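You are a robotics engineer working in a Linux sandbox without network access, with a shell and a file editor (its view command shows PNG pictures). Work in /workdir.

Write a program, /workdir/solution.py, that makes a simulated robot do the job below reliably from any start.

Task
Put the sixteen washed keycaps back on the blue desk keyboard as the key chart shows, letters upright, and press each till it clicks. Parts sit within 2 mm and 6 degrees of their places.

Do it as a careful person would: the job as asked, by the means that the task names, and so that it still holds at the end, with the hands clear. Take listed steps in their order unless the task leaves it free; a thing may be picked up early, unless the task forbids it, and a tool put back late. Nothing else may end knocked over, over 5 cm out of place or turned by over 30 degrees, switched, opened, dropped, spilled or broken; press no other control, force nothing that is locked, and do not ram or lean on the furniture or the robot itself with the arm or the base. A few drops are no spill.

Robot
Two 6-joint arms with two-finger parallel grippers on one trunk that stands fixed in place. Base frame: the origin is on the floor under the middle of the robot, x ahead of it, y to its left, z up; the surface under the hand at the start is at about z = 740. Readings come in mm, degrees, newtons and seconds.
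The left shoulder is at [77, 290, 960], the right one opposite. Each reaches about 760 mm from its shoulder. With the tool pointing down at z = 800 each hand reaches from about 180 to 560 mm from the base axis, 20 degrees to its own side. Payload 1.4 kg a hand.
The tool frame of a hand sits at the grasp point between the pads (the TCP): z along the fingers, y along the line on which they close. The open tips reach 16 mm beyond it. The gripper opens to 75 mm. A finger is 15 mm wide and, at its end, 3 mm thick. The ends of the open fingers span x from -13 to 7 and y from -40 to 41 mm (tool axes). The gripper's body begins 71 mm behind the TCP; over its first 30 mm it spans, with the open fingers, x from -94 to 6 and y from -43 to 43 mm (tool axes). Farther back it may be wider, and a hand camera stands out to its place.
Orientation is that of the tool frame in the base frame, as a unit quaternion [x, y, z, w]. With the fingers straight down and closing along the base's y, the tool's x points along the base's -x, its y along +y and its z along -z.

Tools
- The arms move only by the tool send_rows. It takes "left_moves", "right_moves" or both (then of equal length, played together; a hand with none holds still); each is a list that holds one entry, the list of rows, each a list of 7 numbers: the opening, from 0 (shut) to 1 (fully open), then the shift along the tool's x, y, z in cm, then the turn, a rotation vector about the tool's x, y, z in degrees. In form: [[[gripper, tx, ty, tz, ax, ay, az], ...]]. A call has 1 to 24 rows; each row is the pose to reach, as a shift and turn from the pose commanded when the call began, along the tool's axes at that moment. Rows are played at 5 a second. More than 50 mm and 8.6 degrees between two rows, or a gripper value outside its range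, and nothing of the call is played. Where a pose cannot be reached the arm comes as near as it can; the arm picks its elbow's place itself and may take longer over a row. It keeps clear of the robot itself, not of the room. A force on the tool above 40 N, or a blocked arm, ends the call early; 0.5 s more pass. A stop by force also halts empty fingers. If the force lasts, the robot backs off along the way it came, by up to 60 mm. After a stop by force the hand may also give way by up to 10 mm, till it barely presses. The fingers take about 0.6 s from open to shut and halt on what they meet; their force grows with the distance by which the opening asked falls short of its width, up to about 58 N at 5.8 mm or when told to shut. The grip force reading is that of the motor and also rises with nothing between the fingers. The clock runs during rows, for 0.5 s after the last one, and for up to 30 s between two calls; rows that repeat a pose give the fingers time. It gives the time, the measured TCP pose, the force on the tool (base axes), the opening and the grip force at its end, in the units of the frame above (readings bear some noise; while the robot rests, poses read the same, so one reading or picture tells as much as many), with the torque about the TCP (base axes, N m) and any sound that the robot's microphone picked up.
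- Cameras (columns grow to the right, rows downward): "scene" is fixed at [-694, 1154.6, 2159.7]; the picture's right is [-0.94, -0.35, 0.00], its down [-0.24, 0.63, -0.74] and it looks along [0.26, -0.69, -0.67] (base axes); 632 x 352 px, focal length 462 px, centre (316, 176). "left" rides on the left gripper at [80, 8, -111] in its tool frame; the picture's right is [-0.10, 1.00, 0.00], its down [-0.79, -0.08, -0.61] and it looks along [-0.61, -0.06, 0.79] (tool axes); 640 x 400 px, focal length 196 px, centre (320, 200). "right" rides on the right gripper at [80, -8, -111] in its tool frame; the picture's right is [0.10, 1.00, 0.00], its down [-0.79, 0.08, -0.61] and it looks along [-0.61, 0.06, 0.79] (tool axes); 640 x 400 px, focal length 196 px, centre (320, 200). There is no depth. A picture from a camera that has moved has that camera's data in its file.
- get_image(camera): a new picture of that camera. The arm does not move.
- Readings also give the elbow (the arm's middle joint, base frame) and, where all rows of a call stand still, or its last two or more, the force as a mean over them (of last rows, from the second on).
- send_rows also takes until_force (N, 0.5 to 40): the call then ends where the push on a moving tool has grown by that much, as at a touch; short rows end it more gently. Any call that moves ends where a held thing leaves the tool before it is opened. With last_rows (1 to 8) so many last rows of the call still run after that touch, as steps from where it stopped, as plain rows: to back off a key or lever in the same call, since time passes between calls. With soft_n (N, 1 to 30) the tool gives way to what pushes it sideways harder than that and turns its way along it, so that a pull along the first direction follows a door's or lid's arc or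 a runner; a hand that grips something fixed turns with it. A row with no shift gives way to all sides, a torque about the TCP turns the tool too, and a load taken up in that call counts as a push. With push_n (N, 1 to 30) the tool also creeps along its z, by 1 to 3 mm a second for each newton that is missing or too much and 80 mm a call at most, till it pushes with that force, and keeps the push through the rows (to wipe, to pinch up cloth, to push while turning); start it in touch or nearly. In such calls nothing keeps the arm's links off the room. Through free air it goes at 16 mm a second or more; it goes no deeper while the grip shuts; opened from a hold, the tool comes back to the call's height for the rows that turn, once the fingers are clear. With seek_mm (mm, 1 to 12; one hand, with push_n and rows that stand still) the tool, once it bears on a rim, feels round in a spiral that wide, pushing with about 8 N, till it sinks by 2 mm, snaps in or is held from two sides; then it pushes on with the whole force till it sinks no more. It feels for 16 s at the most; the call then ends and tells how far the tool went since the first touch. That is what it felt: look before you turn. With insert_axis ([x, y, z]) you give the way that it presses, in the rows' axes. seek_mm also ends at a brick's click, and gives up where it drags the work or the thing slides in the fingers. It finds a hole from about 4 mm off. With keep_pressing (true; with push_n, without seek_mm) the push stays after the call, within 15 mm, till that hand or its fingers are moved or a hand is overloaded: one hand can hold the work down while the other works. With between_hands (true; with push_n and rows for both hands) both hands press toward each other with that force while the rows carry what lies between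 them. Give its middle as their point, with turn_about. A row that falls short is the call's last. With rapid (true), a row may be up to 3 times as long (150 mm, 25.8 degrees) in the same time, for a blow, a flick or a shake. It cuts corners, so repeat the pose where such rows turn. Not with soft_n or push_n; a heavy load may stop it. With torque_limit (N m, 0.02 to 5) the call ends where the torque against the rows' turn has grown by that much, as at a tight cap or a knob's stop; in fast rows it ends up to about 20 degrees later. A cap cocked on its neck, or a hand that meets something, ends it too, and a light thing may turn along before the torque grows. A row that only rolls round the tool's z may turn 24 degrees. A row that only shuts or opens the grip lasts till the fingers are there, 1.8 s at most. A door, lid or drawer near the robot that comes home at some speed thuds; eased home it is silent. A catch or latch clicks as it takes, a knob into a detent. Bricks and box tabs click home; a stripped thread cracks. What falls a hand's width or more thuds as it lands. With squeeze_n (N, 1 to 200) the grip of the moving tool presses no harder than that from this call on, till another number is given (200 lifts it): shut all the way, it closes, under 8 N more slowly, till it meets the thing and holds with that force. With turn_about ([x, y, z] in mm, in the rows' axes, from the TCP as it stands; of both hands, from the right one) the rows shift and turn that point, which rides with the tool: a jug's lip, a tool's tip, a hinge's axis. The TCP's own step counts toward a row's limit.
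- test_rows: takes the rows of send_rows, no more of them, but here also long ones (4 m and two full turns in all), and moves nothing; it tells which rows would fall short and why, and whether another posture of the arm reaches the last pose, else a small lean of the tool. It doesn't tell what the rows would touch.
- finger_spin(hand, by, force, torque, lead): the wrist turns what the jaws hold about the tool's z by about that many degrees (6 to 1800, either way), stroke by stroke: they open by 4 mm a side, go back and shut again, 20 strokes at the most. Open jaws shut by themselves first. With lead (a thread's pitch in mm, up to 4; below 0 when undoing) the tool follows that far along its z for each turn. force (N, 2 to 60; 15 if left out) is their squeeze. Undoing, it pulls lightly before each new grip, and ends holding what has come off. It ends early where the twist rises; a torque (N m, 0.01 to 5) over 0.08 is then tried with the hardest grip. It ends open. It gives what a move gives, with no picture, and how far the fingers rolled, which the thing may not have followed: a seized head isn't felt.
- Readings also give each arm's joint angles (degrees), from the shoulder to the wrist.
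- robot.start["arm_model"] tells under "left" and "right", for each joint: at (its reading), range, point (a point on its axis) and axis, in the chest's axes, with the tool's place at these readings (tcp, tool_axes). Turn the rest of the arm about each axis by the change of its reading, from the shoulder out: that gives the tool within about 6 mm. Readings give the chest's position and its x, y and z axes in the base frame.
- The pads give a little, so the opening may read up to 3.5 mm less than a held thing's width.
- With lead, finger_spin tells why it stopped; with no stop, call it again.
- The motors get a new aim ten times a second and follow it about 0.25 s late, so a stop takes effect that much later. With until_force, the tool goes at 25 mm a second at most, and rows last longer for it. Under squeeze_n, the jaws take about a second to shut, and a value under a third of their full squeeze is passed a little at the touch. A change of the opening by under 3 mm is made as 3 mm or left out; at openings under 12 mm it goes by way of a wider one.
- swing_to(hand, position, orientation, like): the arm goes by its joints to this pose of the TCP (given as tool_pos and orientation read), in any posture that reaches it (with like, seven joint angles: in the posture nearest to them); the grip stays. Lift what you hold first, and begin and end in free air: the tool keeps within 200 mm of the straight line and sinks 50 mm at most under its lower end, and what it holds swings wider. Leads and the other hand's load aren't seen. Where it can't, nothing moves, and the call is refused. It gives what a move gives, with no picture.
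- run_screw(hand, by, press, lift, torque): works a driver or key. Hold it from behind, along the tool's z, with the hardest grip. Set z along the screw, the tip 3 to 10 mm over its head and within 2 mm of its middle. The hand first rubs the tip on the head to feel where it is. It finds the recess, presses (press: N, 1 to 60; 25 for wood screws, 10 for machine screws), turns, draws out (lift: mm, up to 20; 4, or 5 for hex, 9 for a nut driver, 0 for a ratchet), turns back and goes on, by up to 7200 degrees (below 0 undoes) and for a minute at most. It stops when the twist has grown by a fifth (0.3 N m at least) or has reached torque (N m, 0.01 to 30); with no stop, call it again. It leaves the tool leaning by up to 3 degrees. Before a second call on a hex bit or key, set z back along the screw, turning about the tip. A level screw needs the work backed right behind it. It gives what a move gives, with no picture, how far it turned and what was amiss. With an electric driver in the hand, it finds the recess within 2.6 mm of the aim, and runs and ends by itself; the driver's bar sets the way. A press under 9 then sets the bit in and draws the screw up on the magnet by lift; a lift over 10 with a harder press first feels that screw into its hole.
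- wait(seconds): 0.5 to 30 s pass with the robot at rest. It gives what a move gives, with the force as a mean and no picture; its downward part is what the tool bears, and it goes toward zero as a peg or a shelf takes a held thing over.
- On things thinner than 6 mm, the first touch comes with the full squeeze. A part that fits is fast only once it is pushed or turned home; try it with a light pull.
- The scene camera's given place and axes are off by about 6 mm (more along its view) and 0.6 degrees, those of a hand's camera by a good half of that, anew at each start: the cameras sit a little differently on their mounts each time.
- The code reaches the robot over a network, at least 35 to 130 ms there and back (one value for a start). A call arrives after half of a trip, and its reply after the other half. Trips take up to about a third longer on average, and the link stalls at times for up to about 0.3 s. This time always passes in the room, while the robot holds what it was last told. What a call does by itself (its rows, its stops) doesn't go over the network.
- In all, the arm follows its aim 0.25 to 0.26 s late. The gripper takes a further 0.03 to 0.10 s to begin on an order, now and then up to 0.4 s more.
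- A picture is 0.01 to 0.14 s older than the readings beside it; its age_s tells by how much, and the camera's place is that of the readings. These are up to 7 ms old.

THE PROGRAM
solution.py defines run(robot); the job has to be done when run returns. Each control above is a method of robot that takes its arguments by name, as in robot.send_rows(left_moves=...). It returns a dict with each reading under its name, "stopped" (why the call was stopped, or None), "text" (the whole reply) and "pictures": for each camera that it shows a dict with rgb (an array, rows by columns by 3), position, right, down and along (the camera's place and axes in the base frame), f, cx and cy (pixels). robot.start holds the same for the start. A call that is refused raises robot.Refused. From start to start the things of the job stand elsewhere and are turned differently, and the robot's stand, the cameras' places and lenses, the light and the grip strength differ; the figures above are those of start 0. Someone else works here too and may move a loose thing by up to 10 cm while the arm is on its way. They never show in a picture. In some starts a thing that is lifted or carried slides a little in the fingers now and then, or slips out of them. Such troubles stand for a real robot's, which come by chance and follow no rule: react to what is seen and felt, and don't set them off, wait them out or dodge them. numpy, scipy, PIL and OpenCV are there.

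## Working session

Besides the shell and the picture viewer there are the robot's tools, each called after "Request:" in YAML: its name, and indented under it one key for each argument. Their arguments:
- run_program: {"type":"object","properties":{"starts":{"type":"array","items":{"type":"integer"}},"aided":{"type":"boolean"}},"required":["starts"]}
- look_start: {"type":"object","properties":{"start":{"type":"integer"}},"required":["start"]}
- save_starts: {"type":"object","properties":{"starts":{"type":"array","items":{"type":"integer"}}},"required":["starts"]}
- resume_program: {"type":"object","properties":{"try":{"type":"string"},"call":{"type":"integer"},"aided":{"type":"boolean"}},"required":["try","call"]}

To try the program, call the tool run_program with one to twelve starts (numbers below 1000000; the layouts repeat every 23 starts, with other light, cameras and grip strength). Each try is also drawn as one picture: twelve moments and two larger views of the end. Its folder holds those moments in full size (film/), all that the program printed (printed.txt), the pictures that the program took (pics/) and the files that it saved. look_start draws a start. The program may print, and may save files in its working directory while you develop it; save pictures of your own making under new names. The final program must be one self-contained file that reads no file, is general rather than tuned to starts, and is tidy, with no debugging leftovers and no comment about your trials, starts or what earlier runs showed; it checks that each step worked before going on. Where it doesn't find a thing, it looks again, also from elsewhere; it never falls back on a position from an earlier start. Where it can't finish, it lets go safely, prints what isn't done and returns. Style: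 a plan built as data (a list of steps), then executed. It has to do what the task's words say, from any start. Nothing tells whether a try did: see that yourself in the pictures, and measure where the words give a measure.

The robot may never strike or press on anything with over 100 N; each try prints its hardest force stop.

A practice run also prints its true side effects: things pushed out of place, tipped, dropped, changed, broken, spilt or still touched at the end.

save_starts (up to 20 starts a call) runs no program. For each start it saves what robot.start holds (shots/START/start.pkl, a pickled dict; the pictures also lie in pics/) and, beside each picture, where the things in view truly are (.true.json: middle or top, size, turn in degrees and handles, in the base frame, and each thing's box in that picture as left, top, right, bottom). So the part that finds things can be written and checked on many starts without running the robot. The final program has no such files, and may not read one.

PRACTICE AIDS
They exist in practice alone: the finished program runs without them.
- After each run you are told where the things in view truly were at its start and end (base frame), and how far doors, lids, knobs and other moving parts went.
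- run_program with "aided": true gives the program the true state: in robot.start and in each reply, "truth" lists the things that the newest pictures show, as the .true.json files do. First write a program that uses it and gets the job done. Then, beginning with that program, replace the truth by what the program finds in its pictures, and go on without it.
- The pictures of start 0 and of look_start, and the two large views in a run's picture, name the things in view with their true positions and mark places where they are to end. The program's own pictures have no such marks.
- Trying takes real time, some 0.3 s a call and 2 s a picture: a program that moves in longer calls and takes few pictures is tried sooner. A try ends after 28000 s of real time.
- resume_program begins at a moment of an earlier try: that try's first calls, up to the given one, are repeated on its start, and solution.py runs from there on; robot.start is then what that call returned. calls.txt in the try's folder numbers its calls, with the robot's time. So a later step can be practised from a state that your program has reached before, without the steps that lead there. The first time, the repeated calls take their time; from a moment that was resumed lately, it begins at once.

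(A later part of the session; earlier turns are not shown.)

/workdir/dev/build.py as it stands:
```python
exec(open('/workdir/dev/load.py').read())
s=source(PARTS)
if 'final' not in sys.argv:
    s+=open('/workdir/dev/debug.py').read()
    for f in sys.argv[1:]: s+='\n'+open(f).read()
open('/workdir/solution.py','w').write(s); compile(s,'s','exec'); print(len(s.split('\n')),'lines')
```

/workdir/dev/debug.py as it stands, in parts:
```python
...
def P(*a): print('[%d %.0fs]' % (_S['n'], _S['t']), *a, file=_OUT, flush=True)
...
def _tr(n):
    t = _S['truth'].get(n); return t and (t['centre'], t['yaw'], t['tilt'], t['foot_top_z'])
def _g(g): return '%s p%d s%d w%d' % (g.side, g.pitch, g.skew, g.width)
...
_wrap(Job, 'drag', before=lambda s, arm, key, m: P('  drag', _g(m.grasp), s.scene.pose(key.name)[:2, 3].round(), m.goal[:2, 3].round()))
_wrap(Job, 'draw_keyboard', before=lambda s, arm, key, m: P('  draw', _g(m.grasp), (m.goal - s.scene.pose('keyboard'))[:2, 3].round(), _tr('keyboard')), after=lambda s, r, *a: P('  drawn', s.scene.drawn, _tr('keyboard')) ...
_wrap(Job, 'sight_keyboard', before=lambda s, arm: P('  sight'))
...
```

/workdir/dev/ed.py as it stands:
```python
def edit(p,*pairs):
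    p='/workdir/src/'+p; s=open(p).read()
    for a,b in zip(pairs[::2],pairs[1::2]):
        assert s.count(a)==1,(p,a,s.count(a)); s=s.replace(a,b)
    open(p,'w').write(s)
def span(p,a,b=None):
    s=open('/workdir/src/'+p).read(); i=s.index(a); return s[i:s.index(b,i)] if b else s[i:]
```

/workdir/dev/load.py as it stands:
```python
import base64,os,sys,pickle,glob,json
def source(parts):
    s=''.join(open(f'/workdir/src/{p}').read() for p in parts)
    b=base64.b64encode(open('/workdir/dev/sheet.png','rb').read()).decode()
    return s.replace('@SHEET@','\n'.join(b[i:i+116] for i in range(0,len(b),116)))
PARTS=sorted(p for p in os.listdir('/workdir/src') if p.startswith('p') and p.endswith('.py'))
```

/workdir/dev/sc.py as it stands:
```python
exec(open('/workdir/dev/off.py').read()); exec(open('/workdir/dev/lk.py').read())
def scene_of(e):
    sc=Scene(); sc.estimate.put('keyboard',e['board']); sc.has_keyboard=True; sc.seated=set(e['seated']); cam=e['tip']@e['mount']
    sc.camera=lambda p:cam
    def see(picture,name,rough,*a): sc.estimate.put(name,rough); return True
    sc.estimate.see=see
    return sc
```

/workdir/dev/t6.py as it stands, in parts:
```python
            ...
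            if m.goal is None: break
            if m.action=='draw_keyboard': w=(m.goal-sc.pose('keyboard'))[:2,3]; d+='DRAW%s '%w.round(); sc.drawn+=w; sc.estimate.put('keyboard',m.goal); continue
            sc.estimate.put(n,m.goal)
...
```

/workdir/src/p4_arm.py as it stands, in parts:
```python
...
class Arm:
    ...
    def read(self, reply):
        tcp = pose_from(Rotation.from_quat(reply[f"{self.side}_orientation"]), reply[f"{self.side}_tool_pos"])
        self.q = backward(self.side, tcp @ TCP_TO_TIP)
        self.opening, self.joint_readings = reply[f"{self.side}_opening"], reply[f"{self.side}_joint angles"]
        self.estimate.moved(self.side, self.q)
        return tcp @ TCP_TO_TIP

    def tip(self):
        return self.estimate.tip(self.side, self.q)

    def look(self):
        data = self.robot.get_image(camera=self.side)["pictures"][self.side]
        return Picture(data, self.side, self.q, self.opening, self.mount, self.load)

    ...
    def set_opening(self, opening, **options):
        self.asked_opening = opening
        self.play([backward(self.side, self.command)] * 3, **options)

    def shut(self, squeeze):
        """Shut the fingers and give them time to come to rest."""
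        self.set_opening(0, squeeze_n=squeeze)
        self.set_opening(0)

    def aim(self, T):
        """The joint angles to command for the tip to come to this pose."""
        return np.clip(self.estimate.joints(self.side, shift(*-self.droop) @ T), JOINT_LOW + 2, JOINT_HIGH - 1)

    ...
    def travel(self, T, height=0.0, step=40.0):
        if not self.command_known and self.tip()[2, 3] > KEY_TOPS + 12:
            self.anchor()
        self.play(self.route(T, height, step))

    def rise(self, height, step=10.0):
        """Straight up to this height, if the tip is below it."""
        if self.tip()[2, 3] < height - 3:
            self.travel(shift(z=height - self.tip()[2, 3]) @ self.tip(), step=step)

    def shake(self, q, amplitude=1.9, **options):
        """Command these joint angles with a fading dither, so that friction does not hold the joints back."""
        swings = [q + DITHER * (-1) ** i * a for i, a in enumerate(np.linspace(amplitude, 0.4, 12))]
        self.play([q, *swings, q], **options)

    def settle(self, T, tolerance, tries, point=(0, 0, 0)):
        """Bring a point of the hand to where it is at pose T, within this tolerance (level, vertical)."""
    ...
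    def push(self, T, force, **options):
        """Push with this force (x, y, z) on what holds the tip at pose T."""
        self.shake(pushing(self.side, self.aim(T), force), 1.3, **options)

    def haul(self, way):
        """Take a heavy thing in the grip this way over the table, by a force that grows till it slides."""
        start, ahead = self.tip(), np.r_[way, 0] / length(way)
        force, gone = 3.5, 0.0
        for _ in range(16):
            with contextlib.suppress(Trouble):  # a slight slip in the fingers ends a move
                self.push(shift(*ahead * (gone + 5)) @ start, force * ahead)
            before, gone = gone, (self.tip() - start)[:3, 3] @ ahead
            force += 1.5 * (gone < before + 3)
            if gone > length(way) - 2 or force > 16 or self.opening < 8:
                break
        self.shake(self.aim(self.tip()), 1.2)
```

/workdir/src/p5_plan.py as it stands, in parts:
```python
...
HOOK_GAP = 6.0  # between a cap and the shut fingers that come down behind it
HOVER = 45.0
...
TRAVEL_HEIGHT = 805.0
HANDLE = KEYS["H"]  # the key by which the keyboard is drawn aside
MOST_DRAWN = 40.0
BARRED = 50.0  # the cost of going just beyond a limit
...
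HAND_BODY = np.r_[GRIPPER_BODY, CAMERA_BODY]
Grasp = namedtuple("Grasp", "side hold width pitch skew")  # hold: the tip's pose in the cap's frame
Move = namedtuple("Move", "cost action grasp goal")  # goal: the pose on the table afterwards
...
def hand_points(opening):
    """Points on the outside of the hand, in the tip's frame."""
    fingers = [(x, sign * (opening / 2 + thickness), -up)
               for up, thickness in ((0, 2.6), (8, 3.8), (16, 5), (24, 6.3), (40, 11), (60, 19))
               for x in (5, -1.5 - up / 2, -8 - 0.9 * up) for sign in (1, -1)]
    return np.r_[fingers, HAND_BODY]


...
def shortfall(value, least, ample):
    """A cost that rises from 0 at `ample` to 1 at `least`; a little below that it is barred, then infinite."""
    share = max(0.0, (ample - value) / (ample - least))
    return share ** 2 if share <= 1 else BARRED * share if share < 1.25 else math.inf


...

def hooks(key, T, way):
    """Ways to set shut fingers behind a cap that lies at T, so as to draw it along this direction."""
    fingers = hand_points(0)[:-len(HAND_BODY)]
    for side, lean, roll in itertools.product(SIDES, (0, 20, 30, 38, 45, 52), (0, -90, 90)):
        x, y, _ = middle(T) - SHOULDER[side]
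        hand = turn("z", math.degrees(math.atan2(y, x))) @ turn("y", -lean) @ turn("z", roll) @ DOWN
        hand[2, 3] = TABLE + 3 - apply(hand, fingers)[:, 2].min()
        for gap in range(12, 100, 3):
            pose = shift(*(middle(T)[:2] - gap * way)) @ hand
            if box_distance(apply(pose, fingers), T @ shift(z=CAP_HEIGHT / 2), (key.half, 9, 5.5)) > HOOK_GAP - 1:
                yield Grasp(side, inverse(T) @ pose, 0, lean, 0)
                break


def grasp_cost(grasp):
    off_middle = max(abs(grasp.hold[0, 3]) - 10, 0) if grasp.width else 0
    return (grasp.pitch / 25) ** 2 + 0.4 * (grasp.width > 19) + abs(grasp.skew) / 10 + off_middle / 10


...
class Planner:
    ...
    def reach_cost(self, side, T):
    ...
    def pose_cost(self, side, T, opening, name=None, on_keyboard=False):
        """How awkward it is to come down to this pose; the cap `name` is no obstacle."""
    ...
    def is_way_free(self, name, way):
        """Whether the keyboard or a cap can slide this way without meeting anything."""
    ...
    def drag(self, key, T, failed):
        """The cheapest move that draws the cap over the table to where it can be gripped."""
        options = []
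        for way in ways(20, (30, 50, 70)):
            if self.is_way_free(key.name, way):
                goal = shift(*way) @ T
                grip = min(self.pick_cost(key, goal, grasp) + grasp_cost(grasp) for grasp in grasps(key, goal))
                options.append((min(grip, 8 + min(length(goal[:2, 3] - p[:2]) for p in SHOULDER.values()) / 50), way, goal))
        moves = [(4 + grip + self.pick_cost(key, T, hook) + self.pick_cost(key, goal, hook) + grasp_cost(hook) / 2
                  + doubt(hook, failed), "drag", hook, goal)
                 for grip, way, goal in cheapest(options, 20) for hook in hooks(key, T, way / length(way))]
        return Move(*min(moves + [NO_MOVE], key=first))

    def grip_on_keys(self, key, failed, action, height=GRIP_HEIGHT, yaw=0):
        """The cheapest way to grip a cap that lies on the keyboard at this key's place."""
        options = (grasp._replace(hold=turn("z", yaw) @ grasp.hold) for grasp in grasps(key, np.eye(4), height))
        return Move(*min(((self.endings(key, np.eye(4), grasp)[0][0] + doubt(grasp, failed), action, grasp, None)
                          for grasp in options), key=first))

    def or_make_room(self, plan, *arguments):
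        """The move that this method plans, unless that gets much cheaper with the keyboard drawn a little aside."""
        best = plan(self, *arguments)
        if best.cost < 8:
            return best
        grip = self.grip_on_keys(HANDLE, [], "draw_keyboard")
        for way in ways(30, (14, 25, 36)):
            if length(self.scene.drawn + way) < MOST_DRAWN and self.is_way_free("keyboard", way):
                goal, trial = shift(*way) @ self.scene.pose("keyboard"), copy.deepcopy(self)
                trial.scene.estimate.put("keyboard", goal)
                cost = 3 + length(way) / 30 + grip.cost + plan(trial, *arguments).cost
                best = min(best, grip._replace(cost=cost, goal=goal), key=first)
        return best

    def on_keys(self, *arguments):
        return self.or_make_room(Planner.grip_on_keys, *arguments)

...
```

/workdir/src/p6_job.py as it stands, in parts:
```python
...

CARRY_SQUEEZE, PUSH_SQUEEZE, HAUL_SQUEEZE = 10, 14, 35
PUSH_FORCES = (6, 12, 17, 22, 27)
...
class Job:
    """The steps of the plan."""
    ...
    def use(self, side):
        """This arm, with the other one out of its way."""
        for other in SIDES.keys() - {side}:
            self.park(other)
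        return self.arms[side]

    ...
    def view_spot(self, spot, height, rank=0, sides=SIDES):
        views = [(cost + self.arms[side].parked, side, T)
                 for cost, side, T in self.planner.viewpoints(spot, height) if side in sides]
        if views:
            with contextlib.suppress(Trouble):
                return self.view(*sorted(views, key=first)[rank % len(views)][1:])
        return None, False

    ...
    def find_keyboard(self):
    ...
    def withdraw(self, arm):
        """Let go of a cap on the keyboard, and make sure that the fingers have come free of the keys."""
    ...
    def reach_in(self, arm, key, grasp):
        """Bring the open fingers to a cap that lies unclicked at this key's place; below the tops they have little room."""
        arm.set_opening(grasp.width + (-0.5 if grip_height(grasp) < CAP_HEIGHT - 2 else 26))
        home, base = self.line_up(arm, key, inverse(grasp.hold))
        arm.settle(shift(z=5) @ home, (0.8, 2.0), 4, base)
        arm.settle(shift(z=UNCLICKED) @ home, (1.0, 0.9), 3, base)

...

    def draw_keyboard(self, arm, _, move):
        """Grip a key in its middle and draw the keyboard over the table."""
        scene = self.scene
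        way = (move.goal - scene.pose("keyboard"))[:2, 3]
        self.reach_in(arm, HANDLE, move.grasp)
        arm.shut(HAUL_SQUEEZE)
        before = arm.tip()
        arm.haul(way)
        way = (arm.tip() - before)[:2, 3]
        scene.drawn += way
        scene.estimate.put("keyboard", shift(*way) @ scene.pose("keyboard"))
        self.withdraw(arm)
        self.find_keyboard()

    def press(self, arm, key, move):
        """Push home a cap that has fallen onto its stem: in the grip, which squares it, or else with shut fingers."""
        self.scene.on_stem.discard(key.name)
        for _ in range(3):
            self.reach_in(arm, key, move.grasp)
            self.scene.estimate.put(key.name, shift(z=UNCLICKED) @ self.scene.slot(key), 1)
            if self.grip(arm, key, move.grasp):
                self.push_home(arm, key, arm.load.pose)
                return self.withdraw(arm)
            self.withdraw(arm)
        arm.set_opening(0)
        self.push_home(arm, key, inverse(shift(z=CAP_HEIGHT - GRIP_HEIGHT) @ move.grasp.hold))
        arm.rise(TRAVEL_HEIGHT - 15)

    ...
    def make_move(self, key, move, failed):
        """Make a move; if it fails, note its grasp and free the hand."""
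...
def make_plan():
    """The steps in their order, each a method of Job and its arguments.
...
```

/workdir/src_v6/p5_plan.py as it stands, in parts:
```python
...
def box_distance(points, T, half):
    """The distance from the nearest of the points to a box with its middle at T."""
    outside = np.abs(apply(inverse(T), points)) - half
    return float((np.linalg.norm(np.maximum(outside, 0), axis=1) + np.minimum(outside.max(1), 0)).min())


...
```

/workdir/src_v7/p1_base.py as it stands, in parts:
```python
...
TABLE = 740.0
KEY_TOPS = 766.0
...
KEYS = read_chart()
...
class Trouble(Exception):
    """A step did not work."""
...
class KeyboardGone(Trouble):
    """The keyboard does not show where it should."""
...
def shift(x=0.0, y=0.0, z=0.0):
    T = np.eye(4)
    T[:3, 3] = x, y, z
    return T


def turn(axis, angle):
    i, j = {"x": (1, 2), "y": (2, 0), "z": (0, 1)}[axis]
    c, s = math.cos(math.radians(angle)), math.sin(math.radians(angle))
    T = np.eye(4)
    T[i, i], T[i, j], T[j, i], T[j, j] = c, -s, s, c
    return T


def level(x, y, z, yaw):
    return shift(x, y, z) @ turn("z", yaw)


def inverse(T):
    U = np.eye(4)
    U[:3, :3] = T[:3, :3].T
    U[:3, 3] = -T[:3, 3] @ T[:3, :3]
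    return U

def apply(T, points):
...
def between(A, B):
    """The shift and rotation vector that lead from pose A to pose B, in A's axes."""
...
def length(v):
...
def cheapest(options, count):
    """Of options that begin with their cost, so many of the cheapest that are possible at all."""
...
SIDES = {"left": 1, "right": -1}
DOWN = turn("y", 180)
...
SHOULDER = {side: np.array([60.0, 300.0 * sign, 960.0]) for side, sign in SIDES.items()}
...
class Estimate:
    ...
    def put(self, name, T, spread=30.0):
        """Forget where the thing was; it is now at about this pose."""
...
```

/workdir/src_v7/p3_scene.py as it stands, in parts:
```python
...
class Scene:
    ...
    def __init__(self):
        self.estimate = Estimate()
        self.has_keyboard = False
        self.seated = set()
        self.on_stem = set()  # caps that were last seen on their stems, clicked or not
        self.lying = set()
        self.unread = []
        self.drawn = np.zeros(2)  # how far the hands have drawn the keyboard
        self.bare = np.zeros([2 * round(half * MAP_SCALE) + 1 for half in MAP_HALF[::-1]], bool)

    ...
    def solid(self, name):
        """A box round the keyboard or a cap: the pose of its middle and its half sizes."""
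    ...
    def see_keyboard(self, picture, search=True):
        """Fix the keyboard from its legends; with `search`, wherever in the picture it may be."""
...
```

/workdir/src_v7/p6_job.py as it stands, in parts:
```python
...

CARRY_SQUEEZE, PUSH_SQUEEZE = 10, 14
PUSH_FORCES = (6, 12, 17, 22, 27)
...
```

```bash
cd /workdir; cat > dev/x10.py <<'EOF'
def _run(robot):
    job=Job(robot); sc=job.scene
    for step,*a in make_plan()[:5]: step(job,*a)
    for way,sq,down in (((30,0),15,3),((-30,0),15,5),((30,0),35,5),((-30,0),8,4),((0,30),20,4),((0,-30),20,6)):
        d=np.r_[way,0]/length(way)
        g=job.planner.grip_on_keys(HANDLE,[],'').grasp; arm=job.use(g.side); o=[]
        try:
            job.reach_in(arm,HANDLE,g); t0=_tr('keyboard'); arm.shut(sq); start=arm.tip(); F=5+down; gone=0
            try:
                arm.push(start,(0,0,-down))
                for i in range(14):
                    arm.push(shift(*d*(gone+5))@start,F*d-(0,0,down))
                    last,gone=gone,(arm.tip()-start)[:3,3]@d
                    o.append('%.0f:%.0f/%.1f'%(F,gone,(arm.tip()-start)[2,3]))
                    if gone>28 or F>18: break
                    if gone-last<3: F+=1.5
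                arm.shake(arm.aim(arm.tip()),1.3)
            except Trouble as e: o.append('STOP %.0f open %.1f'%((arm.tip()-start)[:3,3]@d,arm.opening))
            job.withdraw(arm)
        except Trouble as e: P('RESULT',e); arm.set_opening(18); arm.rise(800)
        job.find_keyboard(); t1=_tr('keyboard')
        P('RESULT',way,sq,down,_g(g),np.array(t1[0])-t0[0],t1[1]-t0[1],*o)
EOF
python3 dev/build.py dev/x10.py
```

```text
2186 lines
```

Request:
run_program:
  starts: [50]
  aided: true

```text
start 50: the program ran to its end; ended at 487 s after 220 calls; force stops 0; side effects: none; picture: runs/058_start50/film.png
truly, at the start (base frame, mm): blue desk keyboard middle [289.0, 2.0, 753.0], turned 38.0 degrees; three keycap middle [301.0, -249.0, 745.0], turned 63.0 degrees; seven keycap middle [595.0, 1.0, 745.0], turned 106.0 degrees; back keycap middle [386.0, -188.0, 745.0], turned 16.0 degrees; tab keycap middle [437.0, -387.0, 745.0], turned 55.0 degrees; letter w keycap middle [513.0, -220.0, 745.0], turned -95.0 degrees; letter r keycap middle [576.0, 351.0, 745.0], turned 115.0 degrees; letter y keycap middle [514.0, 237.0, 745.0], turned 151.0 degrees; letter p keycap middle [252.0, -166.0, 745.0], turned -77.0 degrees; letter d keycap middle [490.0, 304.0, 745.0], turned -115.0 degrees; letter g keycap middle [588.0, -67.0, 745.0], turned 117.0 degrees; letter k keycap middle [246.0, -204.0, 745.0], turned -63.0 degrees; enter keycap middle [495.0, 137.0, 745.0], turned -103.0 degrees; letter c keycap middle [528.0, 47.0, 745.0], turned -103.0 degrees; letter b keycap middle [443.0, -309.0, 745.0], turned -151.0 degrees; letter m keycap middle [442.0, 256.0, 745.0], turned 94.0 degrees
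truly, at the end (base frame, mm): blue desk keyboard middle [255.0, -31.0, 753.0], turned 38.0 degrees; three keycap middle [301.0, -249.0, 745.0], turned 63.0 degrees; seven keycap middle [595.0, 1.0, 745.0], turned 106.0 degrees; back keycap middle [386.0, -188.0, 745.0], turned 16.0 degrees; tab keycap middle [437.0, -387.0, 745.0], turned 55.0 degrees; letter w keycap middle [513.0, -220.0, 745.0], turned -95.0 degrees; letter r keycap middle [576.0, 351.0, 745.0], turned 115.0 degrees; letter y keycap middle [514.0, 237.0, 745.0], turned 151.0 degrees; letter p keycap middle [252.0, -166.0, 745.0], turned -77.0 degrees; letter d keycap middle [490.0, 304.0, 745.0], turned -115.0 degrees; letter g keycap middle [588.0, -67.0, 745.0], turned 117.0 degrees; letter k keycap middle [246.0, -204.0, 745.0], turned -63.0 degrees; enter keycap middle [495.0, 137.0, 745.0], turned -103.0 degrees; letter c keycap middle [528.0, 47.0, 745.0], turned -103.0 degrees; letter m keycap middle [442.0, 256.0, 745.0], turned 94.0 degrees; space bar middle [504.0, -45.0, 745.0], turned -135.0 degrees
```

```bash
cd /workdir; grep -h -E "RESULT|STUCK" runs/058_start*/out.txt | cut -c1-230
```

```text
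[82 146s] RESULT (30, 0) 15 3 left p12 s0 w18 [3. 0. 0.] 0.0 8:4/-0.1 8:5/0.2 10:6/0.6 11:18/1.9 STOP 79 open 0.0
[112 219s] RESULT (-30, 0) 15 5 left p-12 s0 w18 [0. 0. 0.] 0.0 10:5/-0.0 10:6/-0.1 12:7/-0.0 STOP 7 open 14.7
[141 288s] RESULT (30, 0) 35 5 left p-12 s0 w18 [3. 1. 0.] 0.0 10:7/-1.1 STOP 50 open 0.3
[168 353s] RESULT (-30, 0) 8 4 left p-12 s0 w18 [0. 0. 0.] 0.0 9:9/-0.8 STOP 22 open 0.0
[195 425s] RESULT (0, 30) 20 4 left p-12 s0 w18 [0. 1. 0.] 0.0 9:5/-1.5 9:6/-1.3 10:6/-1.4 STOP 19 open 0.0
[220 487s] RESULT (0, -30) 20 6 left p-12 s0 w18 [ 0. -1.  0.] 0.0 11:4/0.7 11:4/0.9 12:5/1.2 14:6/1.5 STOP 75 open 0.0
```

```bash
cd /workdir; cat > /tmp/e1.py <<'EOF'
exec(open('/workdir/dev/ed.py').read())
edit('p4_arm.py',span('p4_arm.py','    def haul(self'),'''    def shove(self, way):
        """Move level by this much against a heavy thing, with a force that grows till it slides."""
        start, ahead = self.tip(), np.r_[way, 0] / length(way)
        force, gone = 3.5, 0.0
        for _ in range(20):
            self.push(shift(*ahead * (gone + 4)) @ start, force * ahead)
            before, gone = gone, (self.tip() - start)[:3, 3] @ ahead
            force += 1.0 * (gone < before + 3)
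            if gone > length(way) - 3 or force > 15:
                break
        self.shake(self.aim(shift(*ahead * (gone - 8)) @ start), 1.2)
''')
edit('p5_plan.py','HANDLE = KEYS["H"]  # the key by which the keyboard is drawn aside\nMOST_DRAWN = 40.0','MOST_SHOVED = 40.0  # how far the keyboard may be pushed aside',
span('p5_plan.py','def hooks(','def grasp_cost'),'''def hooks(T, solid, way):
    """Ways to set shut fingers behind a thing at T that fills this box, so as to move it along this direction."""
    fingers, centre = hand_points(0)[:-len(HAND_BODY)], solid[0][:2, 3]
    for side, lean, roll in itertools.product(SIDES, (0, 20, 30, 38, 45, 52), (0, -90, 90)):
        x, y = centre - SHOULDER[side][:2]
        hand = turn("z", math.degrees(math.atan2(y, x))) @ turn("y", -lean) @ turn("z", roll) @ DOWN
        hand[2, 3] = TABLE + 3 - apply(hand, fingers)[:, 2].min()
        for gap in range(12, 180, 3):
            pose = shift(*(centre - gap * way)) @ hand
            if box_distance(apply(pose, fingers), *solid) > HOOK_GAP - 1:
                yield Grasp(side, inverse(T) @ pose, 0, lean, 0)
                break


''',
'''                 for grip, way, goal in cheapest(options, 20) for hook in hooks(key, T, way / length(way))]''',
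'''                 for grip, way, goal in cheapest(options, 20)
                 for hook in hooks(T, self.scene.solid(key.name), way / length(way))]''',
span('p5_plan.py','    def or_make_room','    def on_keys'),'''    def shoves(self):
        """Moves that push the keyboard a little aside by the middle of one of its walls."""
        T = self.scene.pose("keyboard")
        for angle, distance in itertools.product(range(0, 360, 90), (16, 26, 36)):
            ahead = (T @ turn("z", angle))[:2, 0]
            if length(self.scene.shoved + distance * ahead) < MOST_SHOVED and self.is_way_free("keyboard", distance * ahead):
                goal = shift(*distance * ahead) @ T
                yield min((Move(self.pose_cost(hook.side, T @ hook.hold, 0) + self.reach_cost(hook.side, goal @ hook.hold)
                                + grasp_cost(hook) + distance / 30, "shove", hook, goal)
                           for hook in hooks(T, self.scene.solid("keyboard"), ahead)), key=first)

    def or_make_room(self, plan, *arguments):
        """The move that this method plans, unless that gets much cheaper with the keyboard pushed a little aside."""
        best = plan(self, *arguments)
        for move in self.shoves() if best.cost > 8 else ():
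            if 3 + move.cost < best.cost:
                trial = copy.deepcopy(self)
                trial.scene.estimate.put("keyboard", move.goal)
                best = min(best, move._replace(cost=3 + move.cost + plan(trial, *arguments).cost), key=first)
        return best

''')
edit('p3_scene.py','self.drawn = np.zeros(2)  # how far the hands have drawn the keyboard','self.shoved = np.zeros(2)  # how far the hands have pushed the keyboard')
edit('p6_job.py','CARRY_SQUEEZE, PUSH_SQUEEZE, HAUL_SQUEEZE = 10, 14, 35','CARRY_SQUEEZE, PUSH_SQUEEZE = 10, 14',
span('p6_job.py','    def draw_keyboard','    def press'),'''    def shove(self, arm, _, move):
        """With shut fingers at its wall, push the keyboard over the table."""
        scene, planned = self.scene, self.scene.pose("keyboard")
        way = (move.goal - planned)[:2, 3]
        arm.asked_opening = 0
        for height in (HOVER, KEY_TOPS - TABLE, 0):
            T = shift(z=height) @ scene.pose("keyboard") @ move.grasp.hold
            arm.travel(T, T[2, 3], step=25)
            arm.settle(T, (2.0, 1.5), 4)
            if height and not (scene.see_keyboard(arm.look()) and length(between(planned, scene.pose("keyboard"))) < 15):
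                raise KeyboardGone("the keyboard is not where it was")
        before = scene.pose("keyboard")
        with contextlib.suppress(Trouble):
            arm.shove(way * (1 + (HOOK_GAP + 3) / length(way)))
        scene.shoved += way
        scene.estimate.put("keyboard", shift(*way) @ before)
        arm.rise(TRAVEL_HEIGHT)
        self.find_keyboard()
        scene.shoved += (scene.pose("keyboard") - before)[:2, 3] - way

''')
s=open('/workdir/dev/debug.py').read().replace("'draw_keyboard'","'shove'").replace("s.scene.drawn","s.scene.shoved"); open('/workdir/dev/debug.py','w').write(s)
s=open('/workdir/dev/t6.py').read().replace("'draw_keyboard'","'shove'").replace("sc.drawn","sc.shoved"); open('/workdir/dev/t6.py','w').write(s)
EOF
python3 /tmp/e1.py; cat > dev/x10.py <<'EOF'
def _run(robot):
    job=Job(robot); sc=job.scene
    for step,*a in make_plan()[:6]: step(job,*a)
    done=[]
    for i in range(4):
        sc.shoved[:]=0; B=sc.pose('keyboard')
        ms=[m for m in job.planner.shoves() if m.cost<20 and all((m.goal-B)[:2,3]@w<0.7*length(w)*length((m.goal-B)[:2,3]) for w in done)]
        if not ms: break
        move=min(ms,key=lambda m:m.cost-length((m.goal-B)[:2,3])); done.append((move.goal-B)[:2,3])
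        try: job.make_move(None,move,[])
        except Trouble as e: P('RESULT',e)
EOF
python3 dev/build.py dev/x10.py
```

```text
2187 lines
```

Request:
run_program:
  starts: [50,66]
  aided: true

```text
start 50: the program ran to its end; ended at 312 s after 146 calls; force stops 0; side effects: none; picture: runs/059_start50/film.png
truly, at the start (base frame, mm): blue desk keyboard middle [289.0, 2.0, 753.0], turned 38.0 degrees; three keycap middle [301.0, -249.0, 745.0], turned 63.0 degrees; seven keycap middle [595.0, 1.0, 745.0], turned 106.0 degrees; back keycap middle [386.0, -188.0, 745.0], turned 16.0 degrees; tab keycap middle [437.0, -387.0, 745.0], turned 55.0 degrees; letter w keycap middle [513.0, -220.0, 745.0], turned -95.0 degrees; letter r keycap middle [576.0, 351.0, 745.0], turned 115.0 degrees; letter y keycap middle [514.0, 237.0, 745.0], turned 151.0 degrees; letter p keycap middle [252.0, -166.0, 745.0], turned -77.0 degrees; letter d keycap middle [490.0, 304.0, 745.0], turned -115.0 degrees; letter g keycap middle [588.0, -67.0, 745.0], turned 117.0 degrees; letter k keycap middle [246.0, -204.0, 745.0], turned -63.0 degrees; enter keycap middle [495.0, 137.0, 745.0], turned -103.0 degrees; letter c keycap middle [528.0, 47.0, 745.0], turned -103.0 degrees; letter b keycap middle [443.0, -309.0, 745.0], turned -151.0 degrees; letter m keycap middle [442.0, 256.0, 745.0], turned 94.0 degrees
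truly, at the end (base frame, mm): blue desk keyboard middle [249.0, -1.0, 753.0], turned 39.0 degrees; three keycap middle [301.0, -249.0, 745.0], turned 63.0 degrees; seven keycap middle [595.0, 1.0, 745.0], turned 106.0 degrees; back keycap middle [386.0, -188.0, 745.0], turned 16.0 degrees; tab keycap middle [437.0, -387.0, 745.0], turned 55.0 degrees; letter r keycap middle [576.0, 351.0, 745.0], turned 115.0 degrees; letter y keycap middle [514.0, 237.0, 745.0], turned 151.0 degrees; letter p keycap middle [252.0, -166.0, 745.0], turned -77.0 degrees; letter d keycap middle [490.0, 304.0, 745.0], turned -115.0 degrees; letter g keycap middle [588.0, -67.0, 745.0], turned 117.0 degrees; letter k keycap middle [246.0, -204.0, 745.0], turned -63.0 degrees; enter keycap middle [495.0, 137.0, 745.0], turned -103.0 degrees; letter c keycap middle [528.0, 47.0, 745.0], turned -103.0 degrees; letter b keycap middle [443.0, -309.0, 745.0], turned -151.0 degrees; letter m keycap middle [442.0, 256.0, 745.0], turned 94.0 degrees; space bar middle [504.0, -45.0, 745.0], turned -135.0 degrees

start 66: the program ran to its end; ended at 381 s after 153 calls; force stops 0; side effects: none; picture: runs/059_start66/film.png
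truly, at the start (base frame, mm): blue desk keyboard middle [440.0, -24.0, 753.0], turned -92.0 degrees; three keycap middle [434.0, -210.0, 745.0], turned -63.0 degrees; seven keycap middle [267.0, 93.0, 745.0], turned 14.0 degrees; back keycap middle [546.0, -145.0, 745.0], turned -139.0 degrees; tab keycap middle [548.0, 31.0, 745.0], turned 130.0 degrees; letter w keycap middle [317.0, -240.0, 745.0], turned 2.0 degrees; letter r keycap middle [209.0, 115.0, 745.0], turned 12.0 degrees; letter y keycap middle [205.0, 37.0, 745.0], turned -94.0 degrees; letter p keycap middle [271.0, -105.0, 745.0], turned 176.0 degrees; letter d keycap middle [523.0, 251.0, 745.0], turned -11.0 degrees; letter g keycap middle [344.0, -173.0, 745.0], turned -58.0 degrees; letter k keycap middle [342.0, -12.0, 745.0], turned 138.0 degrees; enter keycap middle [579.0, -69.0, 745.0], turned -33.0 degrees; letter c keycap middle [569.0, -21.0, 745.0], turned 126.0 degrees; letter b keycap middle [588.0, -290.0, 745.0], turned -144.0 degrees; letter m keycap middle [524.0, -23.0, 745.0], turned -12.0 degrees
truly, at the end (base frame, mm): blue desk keyboard middle [440.0, -6.0, 753.0], turned -91.0 degrees; three keycap middle [434.0, -210.0, 745.0], turned -63.0 degrees; seven keycap middle [267.0, 93.0, 745.0], turned 14.0 degrees; back keycap middle [546.0, -145.0, 745.0], turned -139.0 degrees; tab keycap middle [548.0, 31.0, 745.0], turned 130.0 degrees; letter w keycap middle [317.0, -240.0, 745.0], turned 2.0 degrees; letter r keycap middle [209.0, 115.0, 745.0], turned 12.0 degrees; letter y keycap middle [205.0, 37.0, 745.0], turned -94.0 degrees; letter p keycap middle [271.0, -105.0, 745.0], turned 176.0 degrees; letter d keycap middle [523.0, 251.0, 745.0], turned -11.0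 degrees; letter g keycap middle [344.0, -173.0, 745.0], turned -58.0 degrees; letter k keycap middle [342.0, -12.0, 745.0], turned 138.0 degrees; enter keycap middle [579.0, -69.0, 745.0], turned -33.0 degrees; letter c keycap middle [569.0, -21.0, 745.0], turned 126.0 degrees; letter b keycap middle [588.0, -290.0, 745.0], turned -144.0 degrees; letter m keycap middle [524.0, -23.0, 745.0], turned -12.0 degrees
```

```bash
cd /workdir; grep -h -E "RESULT|draw|!|X |push|Error|line " runs/059_start*/out.txt | cut -c1-150 | sed 's/, 0, .740.0, 766.0.//' | awk '/push/{i++; if(i%3) next} {print}'
```

```text
[85 145s]   draw left p0 s0 w0 [-29. -22.] ([289.0, 2.0, 753.0], 38.0)
[98 179s]     push [-3.6 -2.7  0. ] off [3.59 1.07 0.31] F [6.8, 2.8, 0.0] open 0.0 False
[101 189s]     push [-6.   -4.49  0.  ] off [ 2.14 -1.78  1.24] F [5.2, 5.7, 0.5] open 0.0 False
[104 199s]     push [-6.8  -5.09  0.  ] off [ 1.63 -5.79  3.21] F [7.3, 3.7, 2.5] open 0.0 False
[107 209s]     push [-7.61 -5.69  0.  ] off [ 1.52 -8.17  4.97] F [6.4, 6.0, 2.8] open 0.0 False
[112 219s]   drawn [-26.97 -21.37] ([263.0, -20.0, 753.0], 36.0)
[113 225s]   draw right p0 s0 w0 [-21.  29.] ([263.0, -20.0, 753.0], 36.0)
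[124 251s]     push [-2.62  3.66  0.  ] off [ 1.84 -2.92  1.53] F [4.3, -2.9, 0.4] open 0.0 False
[127 261s]     push [-4.37  6.1   0.  ] off [0.5  0.45 3.59] F [5.7, -5.8, 1.0] open 0.0 False
[130 272s]     push [-4.95  6.91  0.  ] off [ 1.48 -0.15  4.69] F [5.5, -7.0, 2.9] open 0.0 False
[133 282s]     push [-5.53  7.72  0.  ] off [1.42 2.12 5.35] F [6.7, -7.2, 3.4] open 0.0 False
[138 290s]   drawn [-13.86  19.5 ] ([249.0, -1.0, 753.0], 39.0)
[139 296s]   draw left p0 s0 w0 [ 22. -28.] ([249.0, -1.0, 753.0], 39.0)
[142 304s]   X shove KeyboardGone the keyboard is not where it was
[146 311s] RESULT the keyboard is not where it was
[72 144s]   draw right p0 s0 w0 [ 1. 36.] ([440.0, -24.0, 753.0], -92.0)
[83 171s]     push [0.18 4.5  0.  ] off [-1.4  -3.61  1.99] F [-1.7, -4.9, 0.4] open 0.0 False
[86 181s]     push [0.31 7.49 0.  ] off [0.68 4.04 3.37] F [0.9, -7.0, 0.4] open 0.0 False
[89 192s]     push [0.31 7.49 0.  ] off [1.18 0.96 6.2 ] F [1.9, -7.6, 2.7] open 0.0 False
[92 202s]     push [0.35 8.49 0.  ] off [2.24 3.09 7.51] F [0.8, -7.8, 0.8] open 0.0 False
[98 219s]   drawn [ 3.39 36.89] ([443.0, 13.0, 753.0], -91.0)
[99 226s]   draw left p20 s0 w0 [-26.   1.] ([443.0, 13.0, 753.0], -91.0)
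[114 268s]     push [-3.5   0.11  0.  ] off [ 2.29 -0.99  0.22] F [3.3, -0.4, -0.4] open 0.0 False
[117 278s]     push [-6.5  0.2  0. ] off [ 2.84 -0.22  2.25] F [7.7, -1.2, 1.1] open 0.0 False
[120 289s]     push [-9.5   0.29  0.  ] off [1.42 0.23 2.83] F [6.3, 2.2, 3.2] open 0.0 False
[127 305s]   drawn [-2.95 -0.13] ([441.0, 13.0, 753.0], -91.0)
[127 305s]   draw left p0 s0 w0 [ -1. -36.] ([441.0, 13.0, 753.0], -91.0)
[136 327s]     push [-0.12 -3.5   0.  ] off [ -1.15 -14.08   1.67] F [-0.2, 0.2, 0.4] open 0.0 False
[139 338s]     push [-0.18 -5.5   0.  ] off [-1.27  3.55  3.36] F [-2.4, 8.1, 0.6] open 0.0 False
[142 348s]     push [-0.28 -8.5   0.  ] off [-1.65  1.62  5.34] F [2.9, 7.7, 1.0] open 0.0 False
[145 358s]     push [-0.31 -9.49  0.  ] off [-2.53  0.58  9.64] F [3.7, 7.3, 3.3] open 0.0 False
[148 369s]     push [ -0.35 -10.49   0.  ] off [-3.18 -1.12 10.86] F [3.5, 9.4, 2.6] open 0.0 False
[153 381s]   drawn [ -0.89 -19.02] ([440.0, -6.0, 753.0], -91.0)
```

```bash
cd /workdir; cat > /tmp/e1.py <<'EOF'
exec(open('/workdir/dev/ed.py').read())
edit('p4_arm.py','''@ start, force * ahead)
            before''','''@ start, force * (ahead - (0, 0, 0.25)))
            before''')
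edit('p5_plan.py','def grasp_cost','''def ramp_cost(T, ahead):
    """A cost for shut fingers at this pose that slope so that they would ride up on a wall ahead."""
    end, _, above = (apply(T, hand_points(0)[:18])[:, :2] @ ahead).reshape(3, 6).max(1)
    return shortfall(end - above, -5, 1)


def grasp_cost''',
span('p5_plan.py','                yield min((Move(self.pose_cost(hook.side','    def or_make_room'),'''                moves = [Move(self.pose_cost(hook.side, T @ hook.hold, 0) + self.reach_cost(hook.side, goal @ hook.hold)
                              + 3 * ramp_cost(T @ hook.hold, ahead) + grasp_cost(hook) / 2, "shove", hook, goal)
                         for hook in hooks(T, self.scene.solid("keyboard"), ahead)]
                yield from cheapest(moves, 1)

''',
'''            if 3 + move.cost < best.cost:
                trial = copy.deepcopy(self)
                trial.scene.estimate.put("keyboard", move.goal)
                best = min(best, move._replace(cost=3 + move.cost + plan(trial, *arguments).cost), key=first)
''','''            cost = move.cost + 3 + length(between(self.scene.pose("keyboard"), move.goal)) / 30
            if cost < best.cost:
                trial = copy.deepcopy(self)
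                trial.scene.estimate.put("keyboard", move.goal)
                best = min(best, move._replace(cost=cost + plan(trial, *arguments).cost), key=first)
''')
edit('p6_job.py',span('p6_job.py','''        arm.asked_opening = 0
        for height in (HOVER, KEY''','        before = scene.pose("keyboard")\n        with'),'''        if not self.view_spot(planned[:2, 3], 850, sides=[arm.side])[1]:
            raise KeyboardGone("the keyboard is not where it was")
        arm.asked_opening = 0
        for height in (HOVER, KEY_TOPS - TABLE, 0):
            if length(between(planned, scene.pose("keyboard"))) > 15:
                raise Trouble("the keyboard has been moved")
            T = shift(z=height) @ scene.pose("keyboard") @ move.grasp.hold
            arm.travel(T, T[2, 3], step=25)
            arm.settle(T, (2.0, 1.5), 4)
            scene.see_keyboard(arm.look())
        if arm.tip()[2, 3] > T[2, 3] + 5:
            raise Trouble("the fingers do not get down beside the keyboard")
''')
EOF
python3 /tmp/e1.py; python3 dev/build.py dev/x10.py
```

```text
2200 lines
```

Request:
run_program:
  starts: [50,66]
  aided: true

```text
start 50: the program ran to its end; ended at 436 s after 194 calls; force stops 0; side effects: none; picture: runs/060_start50/film.png
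truly, at the start (base frame, mm): blue desk keyboard middle [289.0, 2.0, 753.0], turned 38.0 degrees; three keycap middle [301.0, -249.0, 745.0], turned 63.0 degrees; seven keycap middle [595.0, 1.0, 745.0], turned 106.0 degrees; back keycap middle [386.0, -188.0, 745.0], turned 16.0 degrees; tab keycap middle [437.0, -387.0, 745.0], turned 55.0 degrees; letter w keycap middle [513.0, -220.0, 745.0], turned -95.0 degrees; letter r keycap middle [576.0, 351.0, 745.0], turned 115.0 degrees; letter y keycap middle [514.0, 237.0, 745.0], turned 151.0 degrees; letter p keycap middle [252.0, -166.0, 745.0], turned -77.0 degrees; letter d keycap middle [490.0, 304.0, 745.0], turned -115.0 degrees; letter g keycap middle [588.0, -67.0, 745.0], turned 117.0 degrees; letter k keycap middle [246.0, -204.0, 745.0], turned -63.0 degrees; enter keycap middle [495.0, 137.0, 745.0], turned -103.0 degrees; letter c keycap middle [528.0, 47.0, 745.0], turned -103.0 degrees; letter b keycap middle [443.0, -309.0, 745.0], turned -151.0 degrees; letter m keycap middle [442.0, 256.0, 745.0], turned 94.0 degrees
truly, at the end (base frame, mm): blue desk keyboard middle [264.0, -11.0, 753.0], turned 37.0 degrees; three keycap middle [301.0, -249.0, 745.0], turned 63.0 degrees; seven keycap middle [595.0, 1.0, 745.0], turned 106.0 degrees; back keycap middle [386.0, -188.0, 745.0], turned 16.0 degrees; tab keycap middle [437.0, -387.0, 745.0], turned 55.0 degrees; letter w keycap middle [513.0, -220.0, 745.0], turned -95.0 degrees; letter r keycap middle [576.0, 351.0, 745.0], turned 115.0 degrees; letter y keycap middle [514.0, 237.0, 745.0], turned 151.0 degrees; letter p keycap middle [252.0, -166.0, 745.0], turned -77.0 degrees; letter d keycap middle [490.0, 304.0, 745.0], turned -115.0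 degrees; letter g keycap middle [588.0, -67.0, 745.0], turned 117.0 degrees; letter k keycap middle [246.0, -204.0, 745.0], turned -63.0 degrees; enter keycap middle [495.0, 137.0, 745.0], turned -103.0 degrees; letter c keycap middle [528.0, 47.0, 745.0], turned -103.0 degrees; letter b keycap middle [443.0, -309.0, 745.0], turned -151.0 degrees; letter m keycap middle [442.0, 256.0, 745.0], turned 94.0 degrees

start 66: the program ran to its end; ended at 237 s after 105 calls; force stops 0; side effects: none; picture: runs/060_start66/film.png
truly, at the start (base frame, mm): blue desk keyboard middle [440.0, -24.0, 753.0], turned -92.0 degrees; three keycap middle [434.0, -210.0, 745.0], turned -63.0 degrees; seven keycap middle [267.0, 93.0, 745.0], turned 14.0 degrees; back keycap middle [546.0, -145.0, 745.0], turned -139.0 degrees; tab keycap middle [548.0, 31.0, 745.0], turned 130.0 degrees; letter w keycap middle [317.0, -240.0, 745.0], turned 2.0 degrees; letter r keycap middle [209.0, 115.0, 745.0], turned 12.0 degrees; letter y keycap middle [205.0, 37.0, 745.0], turned -94.0 degrees; letter p keycap middle [271.0, -105.0, 745.0], turned 176.0 degrees; letter d keycap middle [523.0, 251.0, 745.0], turned -11.0 degrees; letter g keycap middle [344.0, -173.0, 745.0], turned -58.0 degrees; letter k keycap middle [342.0, -12.0, 745.0], turned 138.0 degrees; enter keycap middle [579.0, -69.0, 745.0], turned -33.0 degrees; letter c keycap middle [569.0, -21.0, 745.0], turned 126.0 degrees; letter b keycap middle [588.0, -290.0, 745.0], turned -144.0 degrees; letter m keycap middle [524.0, -23.0, 745.0], turned -12.0 degrees
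truly, at the end (base frame, mm): blue desk keyboard middle [443.0, 11.0, 753.0], turned -91.0 degrees; seven keycap middle [267.0, 93.0, 745.0], turned 14.0 degrees; back keycap middle [546.0, -145.0, 745.0], turned -139.0 degrees; tab keycap middle [548.0, 31.0, 745.0], turned 130.0 degrees; letter w keycap middle [317.0, -240.0, 745.0], turned 2.0 degrees; letter r keycap middle [209.0, 115.0, 745.0], turned 12.0 degrees; letter y keycap middle [205.0, 37.0, 745.0], turned -94.0 degrees; letter p keycap middle [271.0, -105.0, 745.0], turned 176.0 degrees; letter d keycap middle [523.0, 251.0, 745.0], turned -11.0 degrees; letter g keycap middle [344.0, -173.0, 745.0], turned -58.0 degrees; letter k keycap middle [342.0, -12.0, 745.0], turned 138.0 degrees; enter keycap middle [579.0, -69.0, 745.0], turned -33.0 degrees; letter m keycap middle [524.0, -23.0, 745.0], turned -12.0 degrees; space bar middle [618.0, 219.0, 745.0], turned -89.0 degrees; green lithium cell middle [408.0, 460.0, 754.0], turned 180.0 degrees; green lithium cell middle [408.0, 410.0, 754.0], turned 180.0 degrees
```

```bash
cd /workdir; grep -h -E "RESULT|draw|!|X |push|Error|line " runs/060_start*/out.txt | cut -c1-150 | sed 's/, 0, .740.0, 766.0.//' | awk '/push/{l=$0; n++; next} {if(l) print n, l; l=""; n=0; print}'
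```

```text
[94 165s]   draw left p0 s0 w0 [-29. -22.] ([289.0, 2.0, 753.0], 38.0)
15 [121 241s]     push [-8.36 -6.36 -2.62] off [-0.44 -4.88  1.18] F [3.6, 7.0, 2.9] open 0.0 False
[127 255s]   drawn [-24.45 -19.98] ([265.0, -18.0, 753.0], 37.0)
[128 260s]   draw right p0 s0 w0 [-21.  29.] ([265.0, -18.0, 753.0], 37.0)
11 [152 324s]     push [-5.6   7.68 -2.38] off [0.67 7.48 3.87] F [5.7, -7.3, 2.2] open 0.0 False
[158 338s]   drawn [-23.97  32.13] ([241.0, 14.0, 753.0], 41.0)
[159 344s]   draw left p0 s0 w0 [ 23. -27.] ([241.0, 14.0, 753.0], 41.0)
[163 352s]    ! ["left hand out of reach, approached as far as the arm can: row 12 (row 12: the arm would meet the robot's body; short by 4.0 mm and 3
16 [189 424s]     push [  8.75 -10.28  -3.38] off [ 7.93 -3.05  5.8 ] F [-8.0, 10.4, -1.0] open 0.0 False
[194 436s]   drawn [ 22.12 -24.13] ([264.0, -11.0, 753.0], 37.0)
[73 146s]   draw right p0 s0 w0 [ 1. 36.] ([440.0, -24.0, 753.0], -92.0)
12 [99 219s]     push [ 0.33  9.49 -2.38] off [1.84 2.2  4.85] F [-0.6, -9.6, 1.9] open 0.0 False
[105 236s]   drawn [ 2.73 34.92] ([443.0, 11.0, 753.0], -91.0)
```

```bash
cd /workdir; sed -i 's/^MOST_SHOVED = 40.0/MOST_SHOVED = 37.0/' src/p5_plan.py; cat > /tmp/g4.py <<'EOF'
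exec(open('/workdir/dev/sc.py').read())
import os,sys
A=[]
for run in sorted(os.listdir('/workdir/runs')):
    if run[:3] not in sys.argv[1:] or not os.path.exists(f'/workdir/runs/{run}/log.pkl'): continue
    L=[e for e in pickle.load(open(f'/workdir/runs/{run}/log.pkl','rb')) if e['k']=='look']
    hist={}
    for e in L:
        k=e['truth'].get('keyboard')
        if not k: continue
        for n in e['seated']:
            t=e['truth'].get(n)
            if t:
                p=apply(inverse(level(*k['centre'][:2],0,k['yaw'])),t['centre']); y=(t['yaw']-k['yaw']+90)%180-90 if n=='Space' else (t['yaw']-k['yaw']+180)%360-180
                hist.setdefault(n,[]).append((e['n'],p[0]-KEYS[n].x,p[1]-KEYS[n].y,p[2],y,t['tilt']))
    for n,h in hist.items():
        h=np.array(h); A.append(h[-1,1:])
        if abs(h[-1,4])>2.5 or h[-1,3]!=761 or length(h[-1,1:3])>1.5 or h[-1,5]>2:
            ch=[0]+[i for i in range(1,len(h)) if np.abs(h[i,3:]-h[i-1,3:]).max()>0.5]
            print(run,n,[tuple(h[i].round(1).tolist()) for i in ch][:5])
A=np.array(A); print(len(A),np.unique(np.abs(A[:,3]),return_counts=True),np.unique(A[:,2],return_counts=True))
EOF
python3 /tmp/g4.py 045 051 053
```

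```text
051_start39 W [(456.0, 0.0, -0.6, 761.0, 4.0, 0.0)]
051_start42 Space [(106.0, 0.2, 0.3, 761.0, 0.0, 0.0), (312.0, -0.8, 0.3, 762.0, 0.0, 0.0), (337.0, -0.8, 0.3, 762.0, -1.0, 0.0), (587.0, 0.2, -0.7, 762.0, 0.0, 0.0)]
053_start39 D [(289.0, -0.1, 0.0, 761.0, 6.0, 0.0)]
053_start39 W [(582.0, -0.3, -0.1, 761.0, 5.0, 0.0)]
053_start62 M [(315.0, -0.1, -0.4, 761.0, 0.0, 0.0), (537.0, -0.1, -0.4, 762.0, -7.0, 0.0), (811.0, -1.1, -0.3, 762.0, -5.0, 0.0), (880.0, -1.1, 0.7, 762.0, -4.0, 0.0)]
053_start62 W [(482.0, 1.1, 0.4, 761.0, 3.0, 0.0), (880.0, 0.1, 0.4, 761.0, 4.0, 0.0)]
053_start85 W [(347.0, 0.1, 0.4, 761.0, 3.0, 0.0)]
377 (array([0., 1., 2., 3., 4., 5., 6.]), array([292,  73,   6,   1,   3,   1,   1])) (array([761., 762.]), array([375,   2]))
```

```bash
cd /workdir; cat dev/sh.sh; grep -l "pop" runs/0[45]*/out.txt; grep -h -E "heard" runs/05[13]*/out.txt | sed 's/^\[[^]]*\]//' | sort | uniq -c | sort -rn | head -8 | cut -c1-160; echo; bash dev/sh.sh 051_start42 255 312 170 "see |view" | tail -32; echo;  bash dev/sh.sh 053_start62 490 537 170 "see |view" | tail -36
```

```text
#!/bin/bash
awk -v a=$2 -v b=$3 '{n=substr($1,2)+0; if(n>=a&&n<=b) print}' /workdir/runs/$1/out.txt | grep -v "${5:-see }" | sed -E 's/ +/ /g; s/ [0-9]+s\]/]/; s/droop.*//' | cut -c1-${4:-150}
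runs/051_start42/out.txt
runs/053_start62/out.txt
    265     ! ['heard: snap']
      2     ! ['heard: pop']
      1     ! ['heard: snap', 'stopped in row 3 (right hand): the held thing left the tool; the commanded pose is now the measured one']

[281] lost C [-53. -19. 3.]
[281] X line_up Trouble it slipped from the fingers
[282] anchor True
[287] see keyboard 36 True tip change [-0.25 0.83 0.71] 0.27 deg
[287] view left [435. 145. 840.] -22 True lying 7 unread 11 ([417.0, 151.0, 762.0], -92.0, 0, [756.0, 767.0])
[287] reach left p12 s0 w18 h 7 -52 -19
[290] see keyboard 22 True tip change [-1.07 0.19 -0.71] 0.15 deg
[292] settle True [-0.68 0.08 1.01] 
[293] see keyboard 22 True tip change [1.05 0.19 0.42] 0.20 deg
[294] settle True [-0.7 0.32 0.68] 
[296] settle True [ 0.14 -0.37 -0.17] 
[298] shut 14.5
[298] feel h 22.93 est 22.93
[298] grip 14.5 [-0.37 0.02 0.07 0.15 0.09 -0. ]
[298] insert
[299] settle True [-0.08 0.19 -1.43] 
[300] load [-0.06 0. ] 14.5
[300] see keyboard 19 True tip change [ 0.63 -0.42 -0.01] 0.09 deg
[301] settle True [-0.89 -0.23 -0.41] 
[302] push 6 off [-0.59 0.07 -0.32] F [-2.0, 0.5, 5.6] open 14.5 False
[303] ! ['heard: snap']
[303] push 12 off [-0.55 -0.18 -2.1 ] F [2.9, -0.9, 10.1] open 14.5 True
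[304] OK C
[305] ! ['heard: pop']
[305] release 14.5 -> 17.6 
[308] == seat B 3.5
[308] move 4.5 carry left p38 s0 w18 ([330.0, 90.0, 740.0], 0)
[308] == seat M 3.5
[308] move 0.7 insert left p-12 s0 w18 stem
[308] pick M left p-12 s0 w18 [256. 138. 740.] 81 tilt 0
[312] see keyboard 38 True tip change [-0.14 -0.51 0.04] 0.29 deg
[312] see M 4 True tip change [-0.01 0.25 -0. ] 0.08 deg

[499] pick K right p-12 s0 w18 [ 420. -180. 740.] -26 tilt 0
[502] see keyboard 27 True tip change [ 0.59 1.68 -0.51] 0.13 deg
[502] see K 4 True tip change [-1.45 0.28 0. ] 0.15 deg
[503] settle True [0.6 1.12 1.16] 
[504] see keyboard 24 True tip change [0.28 0.16 0.03] 0.14 deg
[504] see K 4 True tip change [0.06 0. 0.01] 0.08 deg
[506] settle True [ 0.7 -0.65 0.37] 
[507] see keyboard 24 True tip change [-0.06 0.17 0.17] 0.08 deg
[507] see K 4 True tip change [ 0.04 0.01 -0. ] 0.10 deg
[509] shut 14.1
[509] feel h 7.81 est 8.47
[509] grip 14.1 [-1.12 0.02 -0.81 0.11 0.06 -0. ]
[510] insert
[512] load [-1.08 -0. ] 14.1
[512] see keyboard 21 True tip change [ 0.16 -1.81 -0.41] 0.16 deg
[515] settle True [-0.41 0.39 0.18] 
[516] load [-0.02 -0. ] 14.1
[516] see keyboard 17 True tip change [0.7 0.8 0.1] 0.09 deg
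[517] settle True [-0.41 0.38 0.38] 
[518] push 6 off [ 0.55 -1.59 0.36] F [-2.0, 0.9, 5.9] open 14.1 False
[519] ! ['heard: snap']
[519] push 12 off [-0.82 -1.04 -1.12] F [1.5, -0.4, 12.2] open 14.1 True
[520] OK K
[521] ! ['heard: pop']
[521] release 14.1 -> 16.9 
[524] == seat B 12
[524] move 5.9 carry right p43 s14 w18 ([420.0, -120.0, 740.0], 0)
[524] pick B right p43 s14 w18 [ 657. -331. 740.] 65 tilt 0
[527] see B 4 True tip change [ 0.47 -0.38 0.55] 0.30 deg
[528] settle True [0.44 0.49 1.77] 
[529] see B 4 True tip change [ 1.27 0.24 -0.67] 0.08 deg
[531] settle True [0.2 0.44 0.25] 
[532] see B 4 True tip change [-0.47 -0.13 0.11] 0.14 deg
[534] shut 15.0
[534] grip 15.0 [0. 0. 0. 0. 0. 0.]
[535] set down [ 420. -120. 740.] 95
```

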